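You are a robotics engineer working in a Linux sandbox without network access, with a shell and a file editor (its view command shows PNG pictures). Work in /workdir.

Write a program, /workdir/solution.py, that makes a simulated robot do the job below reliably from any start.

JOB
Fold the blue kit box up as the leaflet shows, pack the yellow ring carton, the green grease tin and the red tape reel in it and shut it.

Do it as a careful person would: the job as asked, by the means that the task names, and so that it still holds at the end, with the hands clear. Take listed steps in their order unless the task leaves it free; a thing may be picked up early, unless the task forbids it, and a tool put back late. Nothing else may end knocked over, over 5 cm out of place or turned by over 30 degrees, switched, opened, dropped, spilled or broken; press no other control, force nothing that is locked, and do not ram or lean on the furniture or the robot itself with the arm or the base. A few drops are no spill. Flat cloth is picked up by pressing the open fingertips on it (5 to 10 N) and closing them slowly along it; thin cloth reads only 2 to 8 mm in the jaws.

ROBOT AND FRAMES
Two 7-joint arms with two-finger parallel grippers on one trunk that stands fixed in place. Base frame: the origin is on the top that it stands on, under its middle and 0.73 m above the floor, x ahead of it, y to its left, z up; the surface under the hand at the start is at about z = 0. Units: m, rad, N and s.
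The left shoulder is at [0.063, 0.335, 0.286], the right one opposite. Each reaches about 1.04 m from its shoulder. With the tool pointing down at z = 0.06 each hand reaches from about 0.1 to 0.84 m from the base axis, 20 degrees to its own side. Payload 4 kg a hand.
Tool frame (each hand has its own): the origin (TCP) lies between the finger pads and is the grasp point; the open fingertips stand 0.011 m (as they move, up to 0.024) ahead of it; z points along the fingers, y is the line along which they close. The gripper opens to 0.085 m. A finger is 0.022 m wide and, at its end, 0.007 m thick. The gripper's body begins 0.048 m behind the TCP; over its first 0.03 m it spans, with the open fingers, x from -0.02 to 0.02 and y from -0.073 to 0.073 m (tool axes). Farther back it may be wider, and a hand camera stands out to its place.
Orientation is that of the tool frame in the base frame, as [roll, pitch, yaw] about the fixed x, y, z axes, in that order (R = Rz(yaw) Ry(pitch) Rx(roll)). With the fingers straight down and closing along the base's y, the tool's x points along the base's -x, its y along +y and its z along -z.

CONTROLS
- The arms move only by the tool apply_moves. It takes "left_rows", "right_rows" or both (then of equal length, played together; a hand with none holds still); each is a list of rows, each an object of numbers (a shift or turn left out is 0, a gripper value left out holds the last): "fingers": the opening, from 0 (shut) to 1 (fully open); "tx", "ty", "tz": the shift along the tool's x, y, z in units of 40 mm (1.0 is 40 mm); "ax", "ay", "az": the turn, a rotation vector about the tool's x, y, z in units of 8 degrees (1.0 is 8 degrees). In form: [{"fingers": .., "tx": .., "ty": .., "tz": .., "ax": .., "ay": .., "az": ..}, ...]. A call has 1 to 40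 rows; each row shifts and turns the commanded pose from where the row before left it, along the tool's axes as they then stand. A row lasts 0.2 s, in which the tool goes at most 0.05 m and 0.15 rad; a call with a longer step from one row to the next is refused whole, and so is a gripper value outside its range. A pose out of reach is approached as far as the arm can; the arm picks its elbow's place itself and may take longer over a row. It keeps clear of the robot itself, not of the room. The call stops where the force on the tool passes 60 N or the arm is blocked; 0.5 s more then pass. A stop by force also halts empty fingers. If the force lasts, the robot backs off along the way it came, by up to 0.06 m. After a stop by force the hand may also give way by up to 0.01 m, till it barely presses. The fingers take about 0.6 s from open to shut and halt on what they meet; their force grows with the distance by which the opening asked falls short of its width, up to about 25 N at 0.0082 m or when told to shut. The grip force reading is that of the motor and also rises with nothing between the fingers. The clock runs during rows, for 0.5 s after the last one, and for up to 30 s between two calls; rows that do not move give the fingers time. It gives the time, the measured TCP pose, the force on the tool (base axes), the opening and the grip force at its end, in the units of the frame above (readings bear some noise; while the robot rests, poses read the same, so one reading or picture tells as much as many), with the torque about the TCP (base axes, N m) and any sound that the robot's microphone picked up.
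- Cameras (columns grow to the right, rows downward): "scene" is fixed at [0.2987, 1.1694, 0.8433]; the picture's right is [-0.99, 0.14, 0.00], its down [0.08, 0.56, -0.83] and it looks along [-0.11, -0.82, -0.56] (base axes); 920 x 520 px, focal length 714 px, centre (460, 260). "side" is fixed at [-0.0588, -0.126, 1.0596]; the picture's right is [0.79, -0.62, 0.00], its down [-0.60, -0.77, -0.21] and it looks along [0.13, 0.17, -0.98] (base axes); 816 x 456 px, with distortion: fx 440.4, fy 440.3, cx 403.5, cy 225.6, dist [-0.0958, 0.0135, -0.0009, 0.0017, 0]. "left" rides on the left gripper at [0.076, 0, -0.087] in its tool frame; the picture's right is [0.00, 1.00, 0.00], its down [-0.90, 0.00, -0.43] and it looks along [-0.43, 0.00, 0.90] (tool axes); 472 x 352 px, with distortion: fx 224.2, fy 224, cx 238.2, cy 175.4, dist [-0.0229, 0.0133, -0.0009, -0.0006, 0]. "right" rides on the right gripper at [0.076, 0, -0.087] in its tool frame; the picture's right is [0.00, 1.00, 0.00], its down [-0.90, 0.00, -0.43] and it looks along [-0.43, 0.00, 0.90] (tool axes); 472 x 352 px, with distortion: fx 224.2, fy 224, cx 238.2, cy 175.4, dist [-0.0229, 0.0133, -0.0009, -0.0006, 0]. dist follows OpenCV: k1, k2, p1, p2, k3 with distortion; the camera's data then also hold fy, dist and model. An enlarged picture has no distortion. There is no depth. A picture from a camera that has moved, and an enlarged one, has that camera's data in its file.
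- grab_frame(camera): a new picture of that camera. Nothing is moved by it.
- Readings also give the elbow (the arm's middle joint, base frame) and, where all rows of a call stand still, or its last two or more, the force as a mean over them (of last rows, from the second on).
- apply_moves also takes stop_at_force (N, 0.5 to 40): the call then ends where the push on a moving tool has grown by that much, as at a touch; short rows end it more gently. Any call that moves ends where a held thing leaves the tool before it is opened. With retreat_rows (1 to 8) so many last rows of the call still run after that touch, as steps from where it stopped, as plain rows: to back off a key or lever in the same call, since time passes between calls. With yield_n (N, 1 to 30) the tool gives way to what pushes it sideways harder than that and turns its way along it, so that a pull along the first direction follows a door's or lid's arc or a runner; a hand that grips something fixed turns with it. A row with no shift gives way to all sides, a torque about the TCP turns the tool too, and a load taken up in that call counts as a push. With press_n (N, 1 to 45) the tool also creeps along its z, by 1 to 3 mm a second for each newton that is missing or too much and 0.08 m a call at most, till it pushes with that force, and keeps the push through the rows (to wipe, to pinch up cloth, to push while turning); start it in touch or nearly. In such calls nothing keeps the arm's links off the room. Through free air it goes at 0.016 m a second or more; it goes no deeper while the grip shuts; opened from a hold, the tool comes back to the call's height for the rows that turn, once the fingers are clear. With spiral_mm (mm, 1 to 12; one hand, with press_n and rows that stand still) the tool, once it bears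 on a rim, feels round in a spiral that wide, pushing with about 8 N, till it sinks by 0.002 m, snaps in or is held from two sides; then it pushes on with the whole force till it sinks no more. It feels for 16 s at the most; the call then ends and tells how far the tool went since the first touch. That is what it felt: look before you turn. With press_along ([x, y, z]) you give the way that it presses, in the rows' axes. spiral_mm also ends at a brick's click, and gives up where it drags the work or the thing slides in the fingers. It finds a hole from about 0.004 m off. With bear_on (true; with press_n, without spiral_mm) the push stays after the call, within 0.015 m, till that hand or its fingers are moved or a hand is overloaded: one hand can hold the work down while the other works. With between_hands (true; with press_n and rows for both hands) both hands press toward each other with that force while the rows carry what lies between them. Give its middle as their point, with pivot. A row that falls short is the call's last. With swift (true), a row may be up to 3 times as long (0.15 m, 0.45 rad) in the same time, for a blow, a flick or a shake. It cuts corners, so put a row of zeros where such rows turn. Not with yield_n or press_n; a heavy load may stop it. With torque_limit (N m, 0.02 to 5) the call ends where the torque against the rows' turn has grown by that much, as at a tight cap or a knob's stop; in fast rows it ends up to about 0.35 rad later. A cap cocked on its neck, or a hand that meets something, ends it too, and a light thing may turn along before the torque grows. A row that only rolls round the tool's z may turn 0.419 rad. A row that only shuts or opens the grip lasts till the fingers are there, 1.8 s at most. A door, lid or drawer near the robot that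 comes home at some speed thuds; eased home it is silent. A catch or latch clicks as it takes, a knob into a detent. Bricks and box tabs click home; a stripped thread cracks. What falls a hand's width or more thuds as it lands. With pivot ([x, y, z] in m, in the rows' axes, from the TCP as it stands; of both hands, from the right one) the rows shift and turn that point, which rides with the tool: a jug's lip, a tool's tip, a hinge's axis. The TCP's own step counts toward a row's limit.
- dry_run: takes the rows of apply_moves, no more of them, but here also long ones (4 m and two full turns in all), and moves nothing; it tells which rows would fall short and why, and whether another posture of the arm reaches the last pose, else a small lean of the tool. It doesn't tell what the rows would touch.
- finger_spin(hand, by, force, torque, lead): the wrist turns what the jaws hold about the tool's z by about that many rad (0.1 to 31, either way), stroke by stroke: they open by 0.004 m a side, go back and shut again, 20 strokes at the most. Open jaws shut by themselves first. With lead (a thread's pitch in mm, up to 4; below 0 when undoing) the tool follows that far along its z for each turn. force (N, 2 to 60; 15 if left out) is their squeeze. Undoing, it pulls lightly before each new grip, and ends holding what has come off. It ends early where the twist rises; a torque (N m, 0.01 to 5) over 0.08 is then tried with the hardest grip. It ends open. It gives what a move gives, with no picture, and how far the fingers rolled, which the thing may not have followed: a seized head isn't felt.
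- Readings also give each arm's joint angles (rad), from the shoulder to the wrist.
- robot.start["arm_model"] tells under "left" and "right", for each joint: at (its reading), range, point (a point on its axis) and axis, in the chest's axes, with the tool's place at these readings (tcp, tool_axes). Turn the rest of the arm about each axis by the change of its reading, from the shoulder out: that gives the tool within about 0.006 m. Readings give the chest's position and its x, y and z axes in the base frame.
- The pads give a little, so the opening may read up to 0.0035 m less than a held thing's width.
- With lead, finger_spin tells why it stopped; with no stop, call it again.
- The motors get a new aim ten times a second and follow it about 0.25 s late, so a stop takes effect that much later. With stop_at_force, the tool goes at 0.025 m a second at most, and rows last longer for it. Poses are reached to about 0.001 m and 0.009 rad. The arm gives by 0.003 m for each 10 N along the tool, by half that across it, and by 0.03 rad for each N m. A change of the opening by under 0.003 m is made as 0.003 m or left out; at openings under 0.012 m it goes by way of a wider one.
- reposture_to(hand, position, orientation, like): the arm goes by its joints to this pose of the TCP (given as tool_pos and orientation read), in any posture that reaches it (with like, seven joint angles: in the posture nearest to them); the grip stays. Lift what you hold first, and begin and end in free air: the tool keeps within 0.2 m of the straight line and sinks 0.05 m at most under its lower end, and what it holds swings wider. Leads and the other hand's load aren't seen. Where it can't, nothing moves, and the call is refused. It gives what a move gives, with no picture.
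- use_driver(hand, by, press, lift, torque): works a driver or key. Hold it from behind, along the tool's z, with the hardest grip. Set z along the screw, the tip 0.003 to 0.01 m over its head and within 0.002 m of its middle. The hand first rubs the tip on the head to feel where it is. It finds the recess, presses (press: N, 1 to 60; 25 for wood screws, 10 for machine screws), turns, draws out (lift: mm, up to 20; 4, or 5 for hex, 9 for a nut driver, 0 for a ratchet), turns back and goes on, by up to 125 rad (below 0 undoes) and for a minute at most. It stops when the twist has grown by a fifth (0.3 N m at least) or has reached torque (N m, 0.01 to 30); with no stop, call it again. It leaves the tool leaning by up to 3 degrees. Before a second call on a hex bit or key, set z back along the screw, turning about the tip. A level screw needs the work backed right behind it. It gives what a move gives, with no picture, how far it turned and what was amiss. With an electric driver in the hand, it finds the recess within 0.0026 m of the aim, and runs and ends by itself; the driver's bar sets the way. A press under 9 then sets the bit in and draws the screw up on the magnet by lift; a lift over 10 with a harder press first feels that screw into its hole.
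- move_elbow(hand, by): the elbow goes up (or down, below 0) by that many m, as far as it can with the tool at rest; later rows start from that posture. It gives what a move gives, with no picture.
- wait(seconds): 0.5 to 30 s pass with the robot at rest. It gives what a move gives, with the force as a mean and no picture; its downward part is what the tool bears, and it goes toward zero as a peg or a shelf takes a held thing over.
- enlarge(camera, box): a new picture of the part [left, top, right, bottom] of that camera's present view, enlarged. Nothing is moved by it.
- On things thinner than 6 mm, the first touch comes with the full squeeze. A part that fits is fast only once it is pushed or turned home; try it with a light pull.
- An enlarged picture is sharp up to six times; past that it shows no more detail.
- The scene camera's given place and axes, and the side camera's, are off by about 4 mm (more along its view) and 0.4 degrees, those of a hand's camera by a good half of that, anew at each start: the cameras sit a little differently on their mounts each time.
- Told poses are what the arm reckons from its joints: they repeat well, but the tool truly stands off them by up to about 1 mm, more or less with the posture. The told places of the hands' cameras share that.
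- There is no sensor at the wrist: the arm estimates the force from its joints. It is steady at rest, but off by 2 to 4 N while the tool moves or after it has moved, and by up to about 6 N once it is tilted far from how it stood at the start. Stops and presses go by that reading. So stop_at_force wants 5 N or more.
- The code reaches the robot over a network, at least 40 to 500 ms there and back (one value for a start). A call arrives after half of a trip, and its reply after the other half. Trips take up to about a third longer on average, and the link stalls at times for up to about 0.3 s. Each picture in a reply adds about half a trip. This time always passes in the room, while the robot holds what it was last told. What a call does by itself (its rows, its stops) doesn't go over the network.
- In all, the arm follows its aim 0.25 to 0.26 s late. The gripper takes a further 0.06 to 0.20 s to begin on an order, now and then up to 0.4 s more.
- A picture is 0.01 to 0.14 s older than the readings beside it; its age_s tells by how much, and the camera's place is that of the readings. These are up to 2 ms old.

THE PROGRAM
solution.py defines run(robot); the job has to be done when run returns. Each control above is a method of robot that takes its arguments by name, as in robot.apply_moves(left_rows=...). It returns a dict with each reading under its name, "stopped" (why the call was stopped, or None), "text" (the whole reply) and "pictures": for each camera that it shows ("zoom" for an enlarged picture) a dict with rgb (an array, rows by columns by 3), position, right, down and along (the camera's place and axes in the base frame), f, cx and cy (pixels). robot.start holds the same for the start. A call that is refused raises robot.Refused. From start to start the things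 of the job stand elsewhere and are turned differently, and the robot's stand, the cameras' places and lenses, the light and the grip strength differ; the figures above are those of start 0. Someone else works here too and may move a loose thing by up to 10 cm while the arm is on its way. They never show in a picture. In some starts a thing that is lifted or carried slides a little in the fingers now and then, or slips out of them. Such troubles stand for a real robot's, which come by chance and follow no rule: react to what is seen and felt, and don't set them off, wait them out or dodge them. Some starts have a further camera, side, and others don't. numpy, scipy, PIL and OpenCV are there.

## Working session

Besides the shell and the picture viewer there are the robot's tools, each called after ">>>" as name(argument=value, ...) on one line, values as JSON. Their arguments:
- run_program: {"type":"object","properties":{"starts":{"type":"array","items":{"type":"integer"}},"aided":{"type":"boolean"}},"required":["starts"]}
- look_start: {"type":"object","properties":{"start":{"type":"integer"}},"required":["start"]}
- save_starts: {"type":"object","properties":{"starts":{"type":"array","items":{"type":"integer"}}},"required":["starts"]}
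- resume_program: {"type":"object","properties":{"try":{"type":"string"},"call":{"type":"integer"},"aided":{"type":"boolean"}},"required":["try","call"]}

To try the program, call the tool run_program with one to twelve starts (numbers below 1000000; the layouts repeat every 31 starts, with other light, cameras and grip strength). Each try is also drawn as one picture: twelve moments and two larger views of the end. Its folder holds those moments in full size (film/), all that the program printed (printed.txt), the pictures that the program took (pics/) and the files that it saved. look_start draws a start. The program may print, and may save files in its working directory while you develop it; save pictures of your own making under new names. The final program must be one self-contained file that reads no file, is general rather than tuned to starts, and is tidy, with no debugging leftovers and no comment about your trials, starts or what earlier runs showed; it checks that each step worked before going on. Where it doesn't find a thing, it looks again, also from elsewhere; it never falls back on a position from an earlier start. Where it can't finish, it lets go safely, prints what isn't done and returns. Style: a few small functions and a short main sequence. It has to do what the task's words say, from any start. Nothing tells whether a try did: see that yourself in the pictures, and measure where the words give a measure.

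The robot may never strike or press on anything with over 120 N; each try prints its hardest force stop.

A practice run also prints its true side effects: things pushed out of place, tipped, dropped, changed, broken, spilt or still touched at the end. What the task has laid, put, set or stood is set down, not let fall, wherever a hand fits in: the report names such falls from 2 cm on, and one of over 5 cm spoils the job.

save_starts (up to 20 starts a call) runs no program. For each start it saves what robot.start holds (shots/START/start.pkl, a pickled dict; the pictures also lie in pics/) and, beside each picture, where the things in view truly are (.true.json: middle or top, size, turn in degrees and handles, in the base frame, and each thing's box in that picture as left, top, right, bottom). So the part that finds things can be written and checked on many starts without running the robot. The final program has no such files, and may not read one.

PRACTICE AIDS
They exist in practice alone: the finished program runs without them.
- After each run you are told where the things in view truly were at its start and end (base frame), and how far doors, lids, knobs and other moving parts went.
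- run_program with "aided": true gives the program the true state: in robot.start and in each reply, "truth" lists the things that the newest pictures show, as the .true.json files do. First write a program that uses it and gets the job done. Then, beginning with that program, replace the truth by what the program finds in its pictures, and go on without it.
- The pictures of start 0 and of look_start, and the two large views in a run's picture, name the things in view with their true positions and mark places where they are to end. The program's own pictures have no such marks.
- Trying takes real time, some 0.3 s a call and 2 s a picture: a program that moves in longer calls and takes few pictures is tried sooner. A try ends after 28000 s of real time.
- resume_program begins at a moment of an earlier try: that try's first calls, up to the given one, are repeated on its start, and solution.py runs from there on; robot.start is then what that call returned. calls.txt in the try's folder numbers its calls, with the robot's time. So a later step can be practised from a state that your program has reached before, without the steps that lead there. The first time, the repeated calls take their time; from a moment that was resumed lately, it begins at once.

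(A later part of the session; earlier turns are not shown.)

```bash
cd /workdir; cat src/c_motion.py
```

```text
# ---------------------------------------------------------------- moving the arms

FAST = 45
Step = namedtuple("Step", "poses widths speed")


def blend(a, b, share):
    """The pose that lies this share of the way from a to b."""
    pose = shift(*(a[:3, 3] + share * (b[:3, 3] - a[:3, 3])))
    twist = Rotation.from_matrix(a[:3, :3].T @ b[:3, :3]).as_rotvec()
    pose[:3, :3] = a[:3, :3] @ Rotation.from_rotvec(share * twist).as_matrix()
    return pose


def apart(a, b):
    """Distance and angle between two poses."""
    return length(a[:3, 3] - b[:3, 3]), np.degrees(Rotation.from_matrix(a[:3, :3].T @ b[:3, :3]).magnitude())


class Arms:
    """The robot's two arms, with the poses and openings that they were last told."""

    def __init__(self, robot):
        self.robot, self.readings, self.clicks = robot, robot.start, 0
        self.pose = {side: self.measured(side) for side in HANDS}
        self.width = {side: min(self.opening(side), OPEN) for side in HANDS}

    def reading(self, side, name):
        return np.array(self.readings[f"{HANDS[side]}_{name}"])

    def opening(self, side):
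        return 1000 * float(self.reading(side, "opening"))

    def measured(self, side):
        pose = shift(*1000 * self.reading(side, "tool_pos"))
        pose[:3, :3] = Rotation.from_euler("xyz", self.reading(side, "orientation")).as_matrix()
        return pose

    def balls(self, side):
        tool = self.measured(side)[None]
        middles, radii = arm_balls(tool, self.opening(side), side, joints(tool, side))
        return middles[0], radii

    def rows_for(self, steps):
        """The steps cut up into rows short enough for their speed."""
        rows, poses, widths = [], self.pose, self.width
        for step in steps:
            ahead, wider = {**poses, **step.poses}, {**widths, **step.widths}
            spans = np.array([apart(poses[side], ahead[side]) for side in HANDS]) / (step.speed, 8)
            count = max(1, int(np.ceil(spans.max() - 1e-6)))
            rows += [Step({side: blend(poses[side], ahead[side], share) for side in HANDS},
                          {side: widths[side] + share * (wider[side] - widths[side]) for side in HANDS},
                          step.speed) for share in np.arange(1, count + 1) / count]
            poses, widths = ahead, wider
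        return rows

    def order(self, row, side):
        move = inverse(self.pose[side]) @ row.poses[side]
        twist = np.degrees(Rotation.from_matrix(move[:3, :3]).as_rotvec())
        order = dict(zip(("tx", "ty", "tz", "ax", "ay", "az"), np.r_[move[:3, 3] / 40, twist / 8].tolist()))
        order["fingers"] = float(np.clip(row.widths[side] / OPEN, 0, 1))
        self.pose[side], self.width[side] = row.poses[side], row.widths[side]
        return order

    def play(self, steps, carrying=False):
        """Go through the steps. Card that leaves the fingers counts only while carrying."""
        self.pose, self.width = dict(self.pose), dict(self.width)
        rows = self.rows_for(steps)
        while rows:
            orders = {name + "_rows": [self.order(row, side) for row in rows[:40]]
                      for side, name in HANDS.items()}
            self.readings = self.robot.apply_moves(**orders)
            self.clicks += "".join(re.findall(r"heard: .*", self.readings["text"])).count("click")
            stopped = self.readings["stopped"]
            if not stopped:
                rows = rows[40:]
                continue
            self.pose = {side: self.measured(side) for side in HANDS}
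            row = re.search(r"row (\d+)", stopped)
            if carrying or "left the tool" not in stopped:
                self.width = {side: self.opening(side) if self.width[side] > 12 else self.width[side]
                              for side in HANDS}
                raise Trouble(stopped)
            rows = self.rows_for(rows[int(row.group(1)) if row else 40:])

    def raise_elbow(self, side, pose):
        """Take up this pose, close to the present one, with the elbow straight up."""
        azimuth, stoop, bend, twist, nod, roll = np.radians(joints(pose, side)).tolist()
        try:
            self.readings = self.robot.reposture_to(
                hand=HANDS[side], position=(pose[:3, 3] / 1000).tolist(),
                orientation=Rotation.from_matrix(pose[:3, :3]).as_euler("xyz").tolist(),
                like=[-side * azimuth, stoop, 0.0, bend, side * twist, nod, side * roll])
            self.pose[side] = pose
        except self.robot.Refused:
            self.readings = self.robot.move_elbow(hand=HANDS[side], by=0.2)

    def settle(self):
        """In free air: make up for rows that fell short and for an elbow that has wandered."""
        for side in HANDS:
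            goal = self.pose[side]
            distance, angle = apart(goal, self.measured(side))
            if distance > 4 or angle > 2:
                self.readings = self.robot.wait(seconds=0.5)
                self.pose[side] = self.measured(side)
                self.play([Step({side: goal}, {}, FAST)])
            if length(1000 * self.reading(side, "elbow") - elbow_place(joints(goal, side), side)) > 55:
                self.raise_elbow(side, goal)

    def get_ready(self):
        self.play([Step({side: shift(z=max(0, 320 - pose[2, 3])) @ pose
                         for side, pose in self.pose.items()}, {}, FAST)])
        for side in HANDS:
            angles = joints(self.pose[side], side)
            angles[5] = np.clip(side * np.degrees(self.reading(side, "joint angles")[6]), -130, 130)
            self.raise_elbow(side, tool_pose(angles, side))


# ---------------------------------------------------------------- what the robot knows

class World:
    """The arms, the room, the box (x, y, yaw and hinge angles) and the items, as last seen."""

    def __init__(self, robot):
        self.robot, self.arms = robot, Arms(robot)
        self.mounts = {camera: shift() for camera in robot.start["pictures"]}
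        self.fixed_cameras = [camera for camera in self.mounts if camera not in HANDS.values()]
        self.box = np.r_[250.0, 0, 0, np.zeros(len(HINGES))]
        self.items, self.packed, self.room = {}, [], None

    @property
    def frame(self):
        return place(*self.box[:3])

    @property
    def angles(self):
        return dict(zip(HINGES, self.box[3:]))

    def expect(self, angles):
        self.box = np.r_[self.box[:3], list({**self.angles, **angles}.values())]

    def item_pose(self, name):
        """An item's pose in the room. Packed items are kept in the box's frame."""
        pose = place(*self.items[name][:3])
        return self.frame @ shift(z=CARD) @ pose if name in self.packed else pose

    def picture(self, camera, reply=None):
        reply = reply or self.robot.grab_frame(camera=camera)
        balls = tuple(map(np.concatenate, zip(*map(self.arms.balls, HANDS))))
        return Picture(camera, reply["pictures"][camera], self.mounts[camera], balls)

    def pictures(self, cameras=HANDS.values()):
        return [self.picture(camera) for camera in cameras]


# ---------------------------------------------------------------- planning

WORKER, HELPER = 1, -1
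HOVER, COMFORT = 75, 15
LOOK = None
Leg = namedtuple("Leg", "role blocks poses width speed")
Job = namedtuple("Job", "name ranges legs taste held", defaults=[None])
Job.__doc__ = """Work for one or both hands, with the ranges of what is free to choose about it.

legs(p) lists the moves in the box's frame, each with the blocks that it has to clear,
taste(p) is the cost of straying from the easiest way, and held names an item that is moved."""


def room_slack(world, tool, side, angles, balls):
    """What the joints, the room and the table top leave to spare."""
    middles, radii = balls
    return [joint_slack(tool, side, angles), (world.room.gap(middles) - radii).min(-1) - 10,
            (middles[..., FINGER_BALLS:, 2] - radii[FINGER_BALLS:]).min(-1) - 10]


def tracks(legs):
    """For each role its poses, openings and blocks, and which of them holds at each moment."""
    legs = [leg for leg in legs if leg is not LOOK]
    roles = np.concatenate([[leg.role] * leg.poses.shape[1] for leg in legs])
    count = max(len(leg.poses) for leg in legs)
    result = {}
    for role in sorted(set(roles), reverse=True):
        own = [leg for leg in legs if leg.role == role]
        result[role] = SimpleNamespace(
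            poses=np.concatenate([np.broadcast_to(leg.poses, (count, *leg.poses.shape[1:])) for leg in own], 1),
            widths=np.concatenate([np.broadcast_to(leg.width, leg.poses.shape[1]) for leg in own]),
            blocks=[leg.blocks for leg in own for _ in range(leg.poses.shape[1])],
            at=np.maximum(np.cumsum(roles == role) - 1, 0))
    return result


def key_moments(legs, count=9):
    """A few moments that lie far apart and so stand for the whole job."""
    ends = np.hstack([apply(track.poses[0, track.at], np.array([(0, 0, 20), (0, 0, -200)])).reshape(-1, 6)
                      for track in tracks(legs).values()])
    moments = [0]
    for _ in range(count - 1):
        moments.append(length(ends[:, None] - ends[moments]).min(1).argmax())
    return sorted(set(moments))


def job_slack(world, job, p, moments=slice(None)):
    """What each candidate leaves to spare: in general, round each loose item, and its way there."""
    slack, way, balls = [], 0, []
    loose = {name: 999 for name in world.items if name not in world.packed and name != job.held}
    for role, track in tracks(job.legs(p)).items():
        side = p.side * role
        own, back = np.unique(track.at[moments], return_inverse=True)
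        tool = p.frame @ track.poses[:, own]
        angles = joints(tool, side)
        middles, radii = arm_balls(tool, track.widths[own], side, angles)
        hand = middles[..., :HAND_BALLS, :], radii[:HAND_BALLS]
        in_box = apply(inverse(p.frame), hand[0])
        slack += [spare.min(-1) for spare in room_slack(world, tool, side, angles, (middles, radii))]
        slack += [200 - np.ptp(angles[..., 5], axis=-1),
                  2 * np.min([gap_to_blocks(in_box[:, i], hand[1], track.blocks[k])
                              for i, k in enumerate(own)], 0) - 2]
        for name in loose:
            gap = gap_to_blocks(*hand, [item_block(name, world.item_pose(name))]).min(-1)
            loose[name] = np.minimum(loose[name], gap - 6)
        now = np.where(side > 0, *(joints(world.arms.pose[s], s) for s in HANDS))
        way = way + abs(angles[:, 0] - now).max(-1)
        balls.append((middles[:, back], radii))
    if len(balls) == 2:
        slack.append(gap_between(*balls).min(-1) - 4)
    return slack, loose, way


def box_way(world, p, shares):
    """Frames of the box on its way from where it is to the place in p."""
    x, y, yaw = world.box[:3]
    bow = 4 * shares * (1 - shares)
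    return place(x + shares * p.dx + bow * p.bow_x, y + shares * p.dy + bow * p.bow_y, yaw + shares * p.dyaw)


def way_slack(world, p):
    """What the box leaves to spare on its way: in general, and round each loose item."""
    outline = box_points(world.angles, 60)
    points = apply(box_way(world, p, np.linspace(0, 1, 7)), outline)
    slack = []
    for gap in (world.room.floor_gap(points).min(-1) - 5,
                world.room.gap(points[..., outline[:, 2] > 8, :]).min(-1, initial=99) - 10):
        slack += [gap[:, -1], (gap - np.minimum(gap[:, :1] - 20, 0)).min(-1) + 5]
    loose = {}
    for name in set(world.items) - set(world.packed):
        gap = gap_to_blocks(points * (1, 1, 0), 0, [item_block(name, world.item_pose(name))]) - 20
        loose[name] = (gap[:, 1:] - np.minimum(gap[:, :1], 0)).min(-1) + 3
    return slack, loose


def judge(world, job, p, moments=slice(None)):
    """Cost and least slack of each candidate, and the slack round each loose item."""
    moving = hasattr(p, "dx")
    p.frame = box_way(world, p, 1.0) if moving else world.frame[None, None]
    slack, loose, way = job_slack(world, job, p, moments)
    cost = np.ravel(job.taste(p)) + 0.012 * way
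    if moving:
        more, swept = way_slack(world, p)
        slack += more
        loose = {name: np.minimum(gap, loose.get(name, 999)) for name, gap in swept.items()}
        cost = cost + np.ravel(0.01 * np.hypot(p.dx, p.dy) + 0.03 * abs(p.dyaw)
                               + 0.03 * np.hypot(p.bow_x, p.bow_y))
    slack = np.array(slack)
    cost = cost + (4 * np.maximum(-slack, 0) + 0.3 * np.maximum(COMFORT - slack, 0)).sum(0)
    for gap in loose.values():
        cost = cost + 20 * (gap < 0) + 0.3 * np.clip(10 - gap, 0, 60)
    return cost, slack.min(0), loose


def plan(world, job, moving=False, effort=1):
    """The best way to do a job, where the box is or at a better place; None if there is none."""
    ranges = {"side": [LEFT, RIGHT], **job.ranges}
    if moving:
        ranges.update(dx=(-300, 300), dy=(-350, 350), dyaw=(-70, 70), bow_x=(-80, 80), bow_y=(-80, 80))
    typical = one(SimpleNamespace(**{name: max(values) for name, values in ranges.items()}))
    typical.frame = world.frame
    moments = key_moments(job.legs(typical))
    best, cost = search(lambda p: judge(world, job, p, moments)[0], ranges,
                        islands=16 * effort, rounds=18 + 6 * effort)
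    choice = one(best)
    _, slack, loose = judge(world, job, choice)
    choice.cost, choice.slack = cost, slack[0]
    choice.in_the_way = [name for name, gap in loose.items() if gap < 0]
    return choice if choice.slack > -2 else None


def travel(world, goals, widths, held=None):
    """Take the hands to their goals, by a way that keeps clear of everything."""
    arms = world.arms
    ends = {side: (joints(arms.pose[side], side), joints(goals.get(side, arms.pose[side]), side))
            for side in HANDS}
    blocks = [Block(block.into @ inverse(world.frame), *block[1:]) for block in standing(world.angles)]
    blocks += [item_block(name, world.item_pose(name)) for name in world.items if name != held]
    blocks.append(Block(shift(), np.array([2000, 2000, CARD]), 0))
    reach = {"pace": (-1, 1), **{f"{name} {bow} {joint}": (-size, size) for name in HANDS.values()
                                 for bow in (1, 2) for joint, size in enumerate((50, 40, 40, 30, 40, 60))}}

    def way(p, side, shares):
        start, end = ends[side]
        bows = [np.stack([getattr(p, f"{HANDS[side]} {bow} {j}") for j in range(6)], -1) for bow in (1, 2)]
        s, paced = shares[:, None], (shares + side * p.pace * shares * (1 - shares))[..., None]
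        return start + paced * (end - start) + 6.75 * s * (1 - s) * ((1 - s) * bows[0] + s * bows[1])

    def shortfall(p, shares):
        slack, balls = [], []
        for side in HANDS:
            angles = way(p, side, shares)
            tool = tool_pose(angles, side)
            balls.append(arm_balls(tool, max(arms.width[side], widths.get(side, 0)), side, angles))
            load = 22 * bool(held) * (np.arange(HAND_BALLS) < 4)
            slack += room_slack(world, tool, side, angles, balls[-1])
            slack[-3] = slack[-3] + 20
            slack.append(gap_to_blocks(balls[-1][0][..., :HAND_BALLS, :], balls[-1][1][:HAND_BALLS] + load, blocks))
        slack = np.array(slack + [gap_between(*balls)])
        wanted = np.minimum(slack[..., :1] + 100 * shares, slack[..., -1:] + 100 * (1 - shares))
        least = np.minimum(np.minimum(slack[..., :1], slack[..., -1:]) - 3, 8)
        return np.maximum(np.minimum(wanted, 22) - slack, 0).max(-1).sum(0), (least - slack).max((0, 2))

    def cost(p):
        uneasy, short = shortfall(p, np.linspace(0, 1, 17))
        return uneasy + 5 * np.maximum(short, 0) + 0.03 * sum(abs(v[:, 0]) for v in vars(p).values())

    straight = dict.fromkeys(reach, 0.0)
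    choice = one(SimpleNamespace(**straight))
    for effort in (4, 8, 16, None):
        if cost(choice)[0] < 3 or effort != 4 and shortfall(choice, np.linspace(0, 1, 60))[1][0] <= 1:
            break
        if not effort:
            raise Trouble("no free way for the arms")
        choice = one(search(cost, reach, effort, rounds=14 + effort, size=32, guess=straight)[0])
    fine = np.linspace(0, 1, 121)
    poses = {side: tool_pose(way(choice, side, fine)[0], side) for side in HANDS}
    rows = np.cumsum([0] + [1e-6 + max(np.max(np.divide(apart(*poses[side][i:i + 2]), (FAST - 4, 7.2)))
                                       for side in HANDS) for i in range(len(fine) - 1)])
    shares = np.interp(np.linspace(0, rows[-1], int(rows[-1]) + 2)[1:], rows, fine)
    poses = {side: tool_pose(way(choice, side, shares)[0], side) for side in HANDS}
    arms.play([Step({side: poses[side][i] for side in HANDS}, widths, FAST) for i in range(len(shares))],
              carrying=bool(held))
    arms.settle()


def free_hand(p, role):
    """A hand anywhere above the table, by the values of FREE_HAND."""
    x, y, z, yaw, lean, sway = (getattr(p, f"{name}{role}") for name in FREE_HAND)
    return inverse(p.frame) @ shift(x, y, z) @ turn(Z, yaw) @ aim(0, lean, sway)


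FREE_HAND = {"x": (-100, 750), "y": (-750, 750), "z": (90, 380), "yaw": (-200, 200),
             "lean": (-45, 30), "sway": (-25, 25)}


def free_ranges(*roles):
    return {f"{name}{role}": span for role in roles for name, span in FREE_HAND.items()}


def in_view(tool, points, reach):
    """How well, from 0 to 1, the hand's camera sees each point above its fingers."""
    x, y, z = np.moveaxis(apply(inverse(tool @ HAND_CAMERA), points), -1, 0)
    outside = np.max([abs(x) - 0.9 * z, y - 0.2 * z, -y - 0.68 * z, length(np.stack([x, y, z], -1)) - reach], 0)
    return 1 / (1 + np.maximum(outside, 0) / 40)


def view_job(world, worth):
    """Both hands go where their cameras see most; worth rates their poses in the room."""
    blocks = [Block(into, half + 25, 0) for into, half, _ in standing(world.angles)]
    return Job("look round", {"side": [LEFT], **free_ranges(WORKER, HELPER)},
               lambda p: [Leg(role, blocks, free_hand(p, role), OPEN, FAST) for role in (WORKER, HELPER)],
               lambda p: -worth({role: (p.frame @ free_hand(p, role))[:, 0] for role in (LEFT, RIGHT)}))


def go_to_start(world, job, choice):
    starts = {int(choice.side[0, 0]) * role: track for role, track in tracks(job.legs(choice)).items()}
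    travel(world, {side: world.frame @ track.poses[0, 0] for side, track in starts.items()},
           {side: track.widths[0] for side, track in starts.items()})


def look_from(world, worth):
    job = view_job(world, worth)
    choice = plan(world, job)
    if choice:
        go_to_start(world, job, choice)
    return world.pictures()


def survey(world):
    """Map the table, find the blank and the items, and learn how the hand cameras really sit."""
    seen = [world.picture(camera, world.robot.start) for camera in world.mounts]
    world.box = rough_place(seen, world.box, 550, 200)
    world.arms.get_ready()
    cells = grid((-250, -850), (800, 850), 45).reshape(-1, 3)
    cells = cells[length(cells - world.frame[:3, 3]) < 600]
    yaws = {side: [] for side in HANDS}
    for round_ in range(4):
        for name in ITEMS:
            for sighting in sightings(seen, name)[:1]:
                world.items[name] = sighting
        world.room = Room(seen, world.frame, world.items.values())
        if round_ == 3:
            break
        outline = apply(world.frame, box_points(world.angles, 90))
        cells = cells[(world.room.floor_gap(cells) < 0) & world.room.on_table(cells)]

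        def worth(tools):
            value = 0.5 * np.max([in_view(tool, cells, 750) for tool in tools.values()], 0).sum(-1)
            for side, tool in tools.items():
                turned = [cos(bearing(tool[:, 0, 0], tool[:, 1, 0]) - yaw) for yaw in yaws[side]]
                value += 40 * in_view(tool, outline, 450 - 40 * round_).mean(-1) - 12 * sum(turned)
            return value

        seen += look_from(world, worth) + world.pictures(world.fixed_cameras if round_ != 1 else [])
        for side, tool in world.arms.pose.items():
            yaws[side].append(bearing(tool[0, 0], tool[1, 0]))
            cells = cells[in_view(tool, cells, 750) < 1]
        world.box = rough_place(seen[-4:], world.box, 130, 30)
    close = [picture for picture in seen if picture.camera in HANDS.values()]
    doubt = np.r_[20, 20, 5, np.full(len(HINGES), 0.01)]
    world.box, mounts = fit_borders(close, world.box, doubt, list(HANDS.values()))
    world.mounts.update(mounts)
```

```bash
cd /workdir; cat src/dev.py exp/s1.py fake.py t3.py; cat layouts.py; cat mk
```

```text
# ================================================================ development only
import pickle, time, os
np.set_printoptions(precision=1, suppress=True, linewidth=200)


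class Tap:
    """Wraps the robot: keeps the truth, and the pictures with their readings."""
    def __init__(self, robot):
        self.r, self.start, self.Refused = robot, robot.start, robot.Refused
        self.truth, self.n, self.shots, self.now = {}, 0, [], 0
        self.note(robot.start)

    def note(self, reply):
        self.now = reply.get('time', self.now)
        for t in reply.get('truth') or []:
            self.truth[t['name'].replace('blue kit box ', '')] = dict(t, at=self.now)
        return reply

    def __getattr__(self, name):
        def call(**k):
            self.n += 1
            return self.note(getattr(self.r, name)(**k))
        return call
def run(robot):
    tap=Tap(robot); log=[]
    orig=World.picture
    def picture(self,camera,reply=None):
        reply=reply or self.robot.grab_frame(camera=camera)
        d=dict(reply['pictures'][camera]); d['rgb']=cv2.imencode('.png',d['rgb'])[1]
        log.append((camera,d,{k:v for k,v in self.arms.readings.items() if k!='pictures'}))
        if camera=='left': print(tap.n,f'{tap.now:.0f}',[length(1000*self.arms.reading(s,'elbow')-elbow_place(joints(self.arms.pose[s],s),s)).round() for s in HANDS])
        return orig(self,camera,reply)
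    World.picture=picture
    w=World(tap)
    try: survey(w)
    finally: pickle.dump(log,open('survey.pkl','wb'))
    print(w.box[:3],{k:np.round(v,1) for k,v in w.items.items()},time.process_time())
import pickle,numpy as np
from scipy.spatial.transform import Rotation
class Fake:
    class Refused(Exception): pass
    def __init__(s,n,G,drop=()):
        s.G=G; s.start=pickle.load(open(f'/workdir/shots/{n}/start.pkl','rb')); s.st=dict(s.start); s.t=0; s.calls=0; s.pics=0
        for k in drop: s.start['pictures'].pop(k,None)
    def put(s,h,p,R):
        side=1 if h=='left' else -1; T=s.G['shift'](*p*1000); T[:3,:3]=R
        s.st[h+'_tool_pos']=p; s.st[h+'_orientation']=Rotation.from_matrix(R).as_euler('xyz'); s.st[h+'_elbow']=s.G['elbow_place'](s.G['joints'](T,side),side)/1000
    def reply(s,dt): s.t+=dt; s.calls+=1; s.st['time']=s.t; return dict(s.st,stopped=None,text='')
    def apply_moves(s,**k):
        for h in('left','right'):
            p=np.array(s.st[h+'_tool_pos']); R=Rotation.from_euler('xyz',s.st[h+'_orientation']).as_matrix()
            for r in k.get(h+'_rows',[]):
                t=np.array([r['tx'],r['ty'],r['tz']])*.04; a=np.radians([r['ax'],r['ay'],r['az']])*8
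                assert np.linalg.norm(t)<=.05 and np.linalg.norm(a)<=.15
                p=p+R@t; R=R@Rotation.from_rotvec(a).as_matrix(); s.st[h+'_opening']=r['fingers']*.085
            s.put(h,p,R)
        return s.reply(.8+.2*len(k['left_rows']))
    def reposture_to(s,hand,position,orientation,like): s.put(hand,np.array(position),Rotation.from_euler('xyz',orientation).as_matrix()); return s.reply(4)
    def wait(s,seconds): return s.reply(seconds)
    def grab_frame(s,camera): s.pics+=1; s.t+=.4; return dict(s.st,pictures=s.start['pictures'])
import sys
exec(''.join(open(f'src/{f}.py').read() for f in('a_geom','b_vision','c_motion','dev')))
from fake import Fake
for n in map(int,sys.argv[1:]):
    f=Fake(n,globals(),['side']); w=World(f); t0=time.time()
    o=plan
    def plan(*a,**k):
        t=time.time(); c=o(*a,**k); print('  plan',round(time.time()-t,1),c and (round(c.cost),round(c.slack))); return c
    ot=travel
    def travel(*a,**k):
        t=time.time(); t1=f.t; ot(*a,**k); print('  travel',round(time.time()-t,1),round(f.t-t1,1),[w.arms.pose[s][:3,3].round() for s in HANDS])
    survey(w); print(n,f.t,time.time()-t0,w.box[:3]); plan=o; travel=ot
import json,glob,numpy as np,cv2
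def things(n):
    out={}
    for f in sorted(glob.glob(f'/workdir/shots/{n}/pics/*.true.json')):
        for t in json.load(open(f))['things']: out.setdefault(t['name'],t)
    return out
half=np.array([(0,-163.5),(76,-163.5),(79,-127.5),(108,-127.5),(119,-108),(120.5,78),(119,105),(108,124),(77,124),(107.5,162),(107.5,255),(77,270),(60,304),(0,304)])/1000
OUT=np.vstack([half,half[::-1]*[-1,1]])
def R2(d): a=np.radians(d); return np.array([[np.cos(a),-np.sin(a)],[np.sin(a),np.cos(a)]])
if __name__=='__main__':
    S=200; W,H=290,230
    big=np.full((H*6,W*6,3),255,np.uint8)
    for n in range(31):
        im=big[(n//6)*H:(n//6+1)*H,(n%6)*W:(n%6+1)*W]
        px=lambda p:np.round(np.c_[W/2-np.atleast_2d(p)[:,1]*S,H-70-np.atleast_2d(p)[:,0]*S]).astype(np.int32)
        T=things(n); b=T['blue kit box']
        cv2.fillPoly(im,[px(OUT@R2(b['yaw']).T+b['centre'][:2])],(200,130,80)); cv2.circle(im,tuple(px(b['centre'][:2])[0].tolist()),2,(0,0,0),-1)
        l=T.get('leaflet')
        if l: cv2.polylines(im,[px(np.array([(-.21,-.0965),(.21,-.0965),(.21,.0965),(-.21,.0965)])@R2(l['yaw']).T+l['centre'][:2])],True,(0,0,0))
        for k,c in (('yellow ring carton',(0,200,220)),('green grease tin',(0,160,0)),('red tape reel',(0,0,220))):
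            if k in T: cv2.circle(im,tuple(px(T[k]['centre'][:2])[0].tolist()),6,c,-1)
        for k,t in T.items():
            if 'centre' in t and not any(w in k for w in('kit box','leaflet','carton','tin','reel')): cv2.circle(im,tuple(px(t['centre'][:2])[0].tolist()),4,(120,120,120),1); print(n,k,t['centre'])
        for p in((.06,.33),(.06,-.33),(0,0)):
            cv2.circle(im,tuple(px(p)[0].tolist()),10,(0,0,0),1)
            if p[1]: cv2.circle(im,tuple(px(p)[0].tolist()),54,(200,200,200),1)
        cv2.putText(im,str(n),(3,15),0,0.5,(0,0,0)); cv2.rectangle(im,(0,0),(W-1,H-1),(0,0,0))
    cv2.imwrite('v/layouts.png',big)
#!/bin/sh
cat lib.py "$@" > solution.py
```

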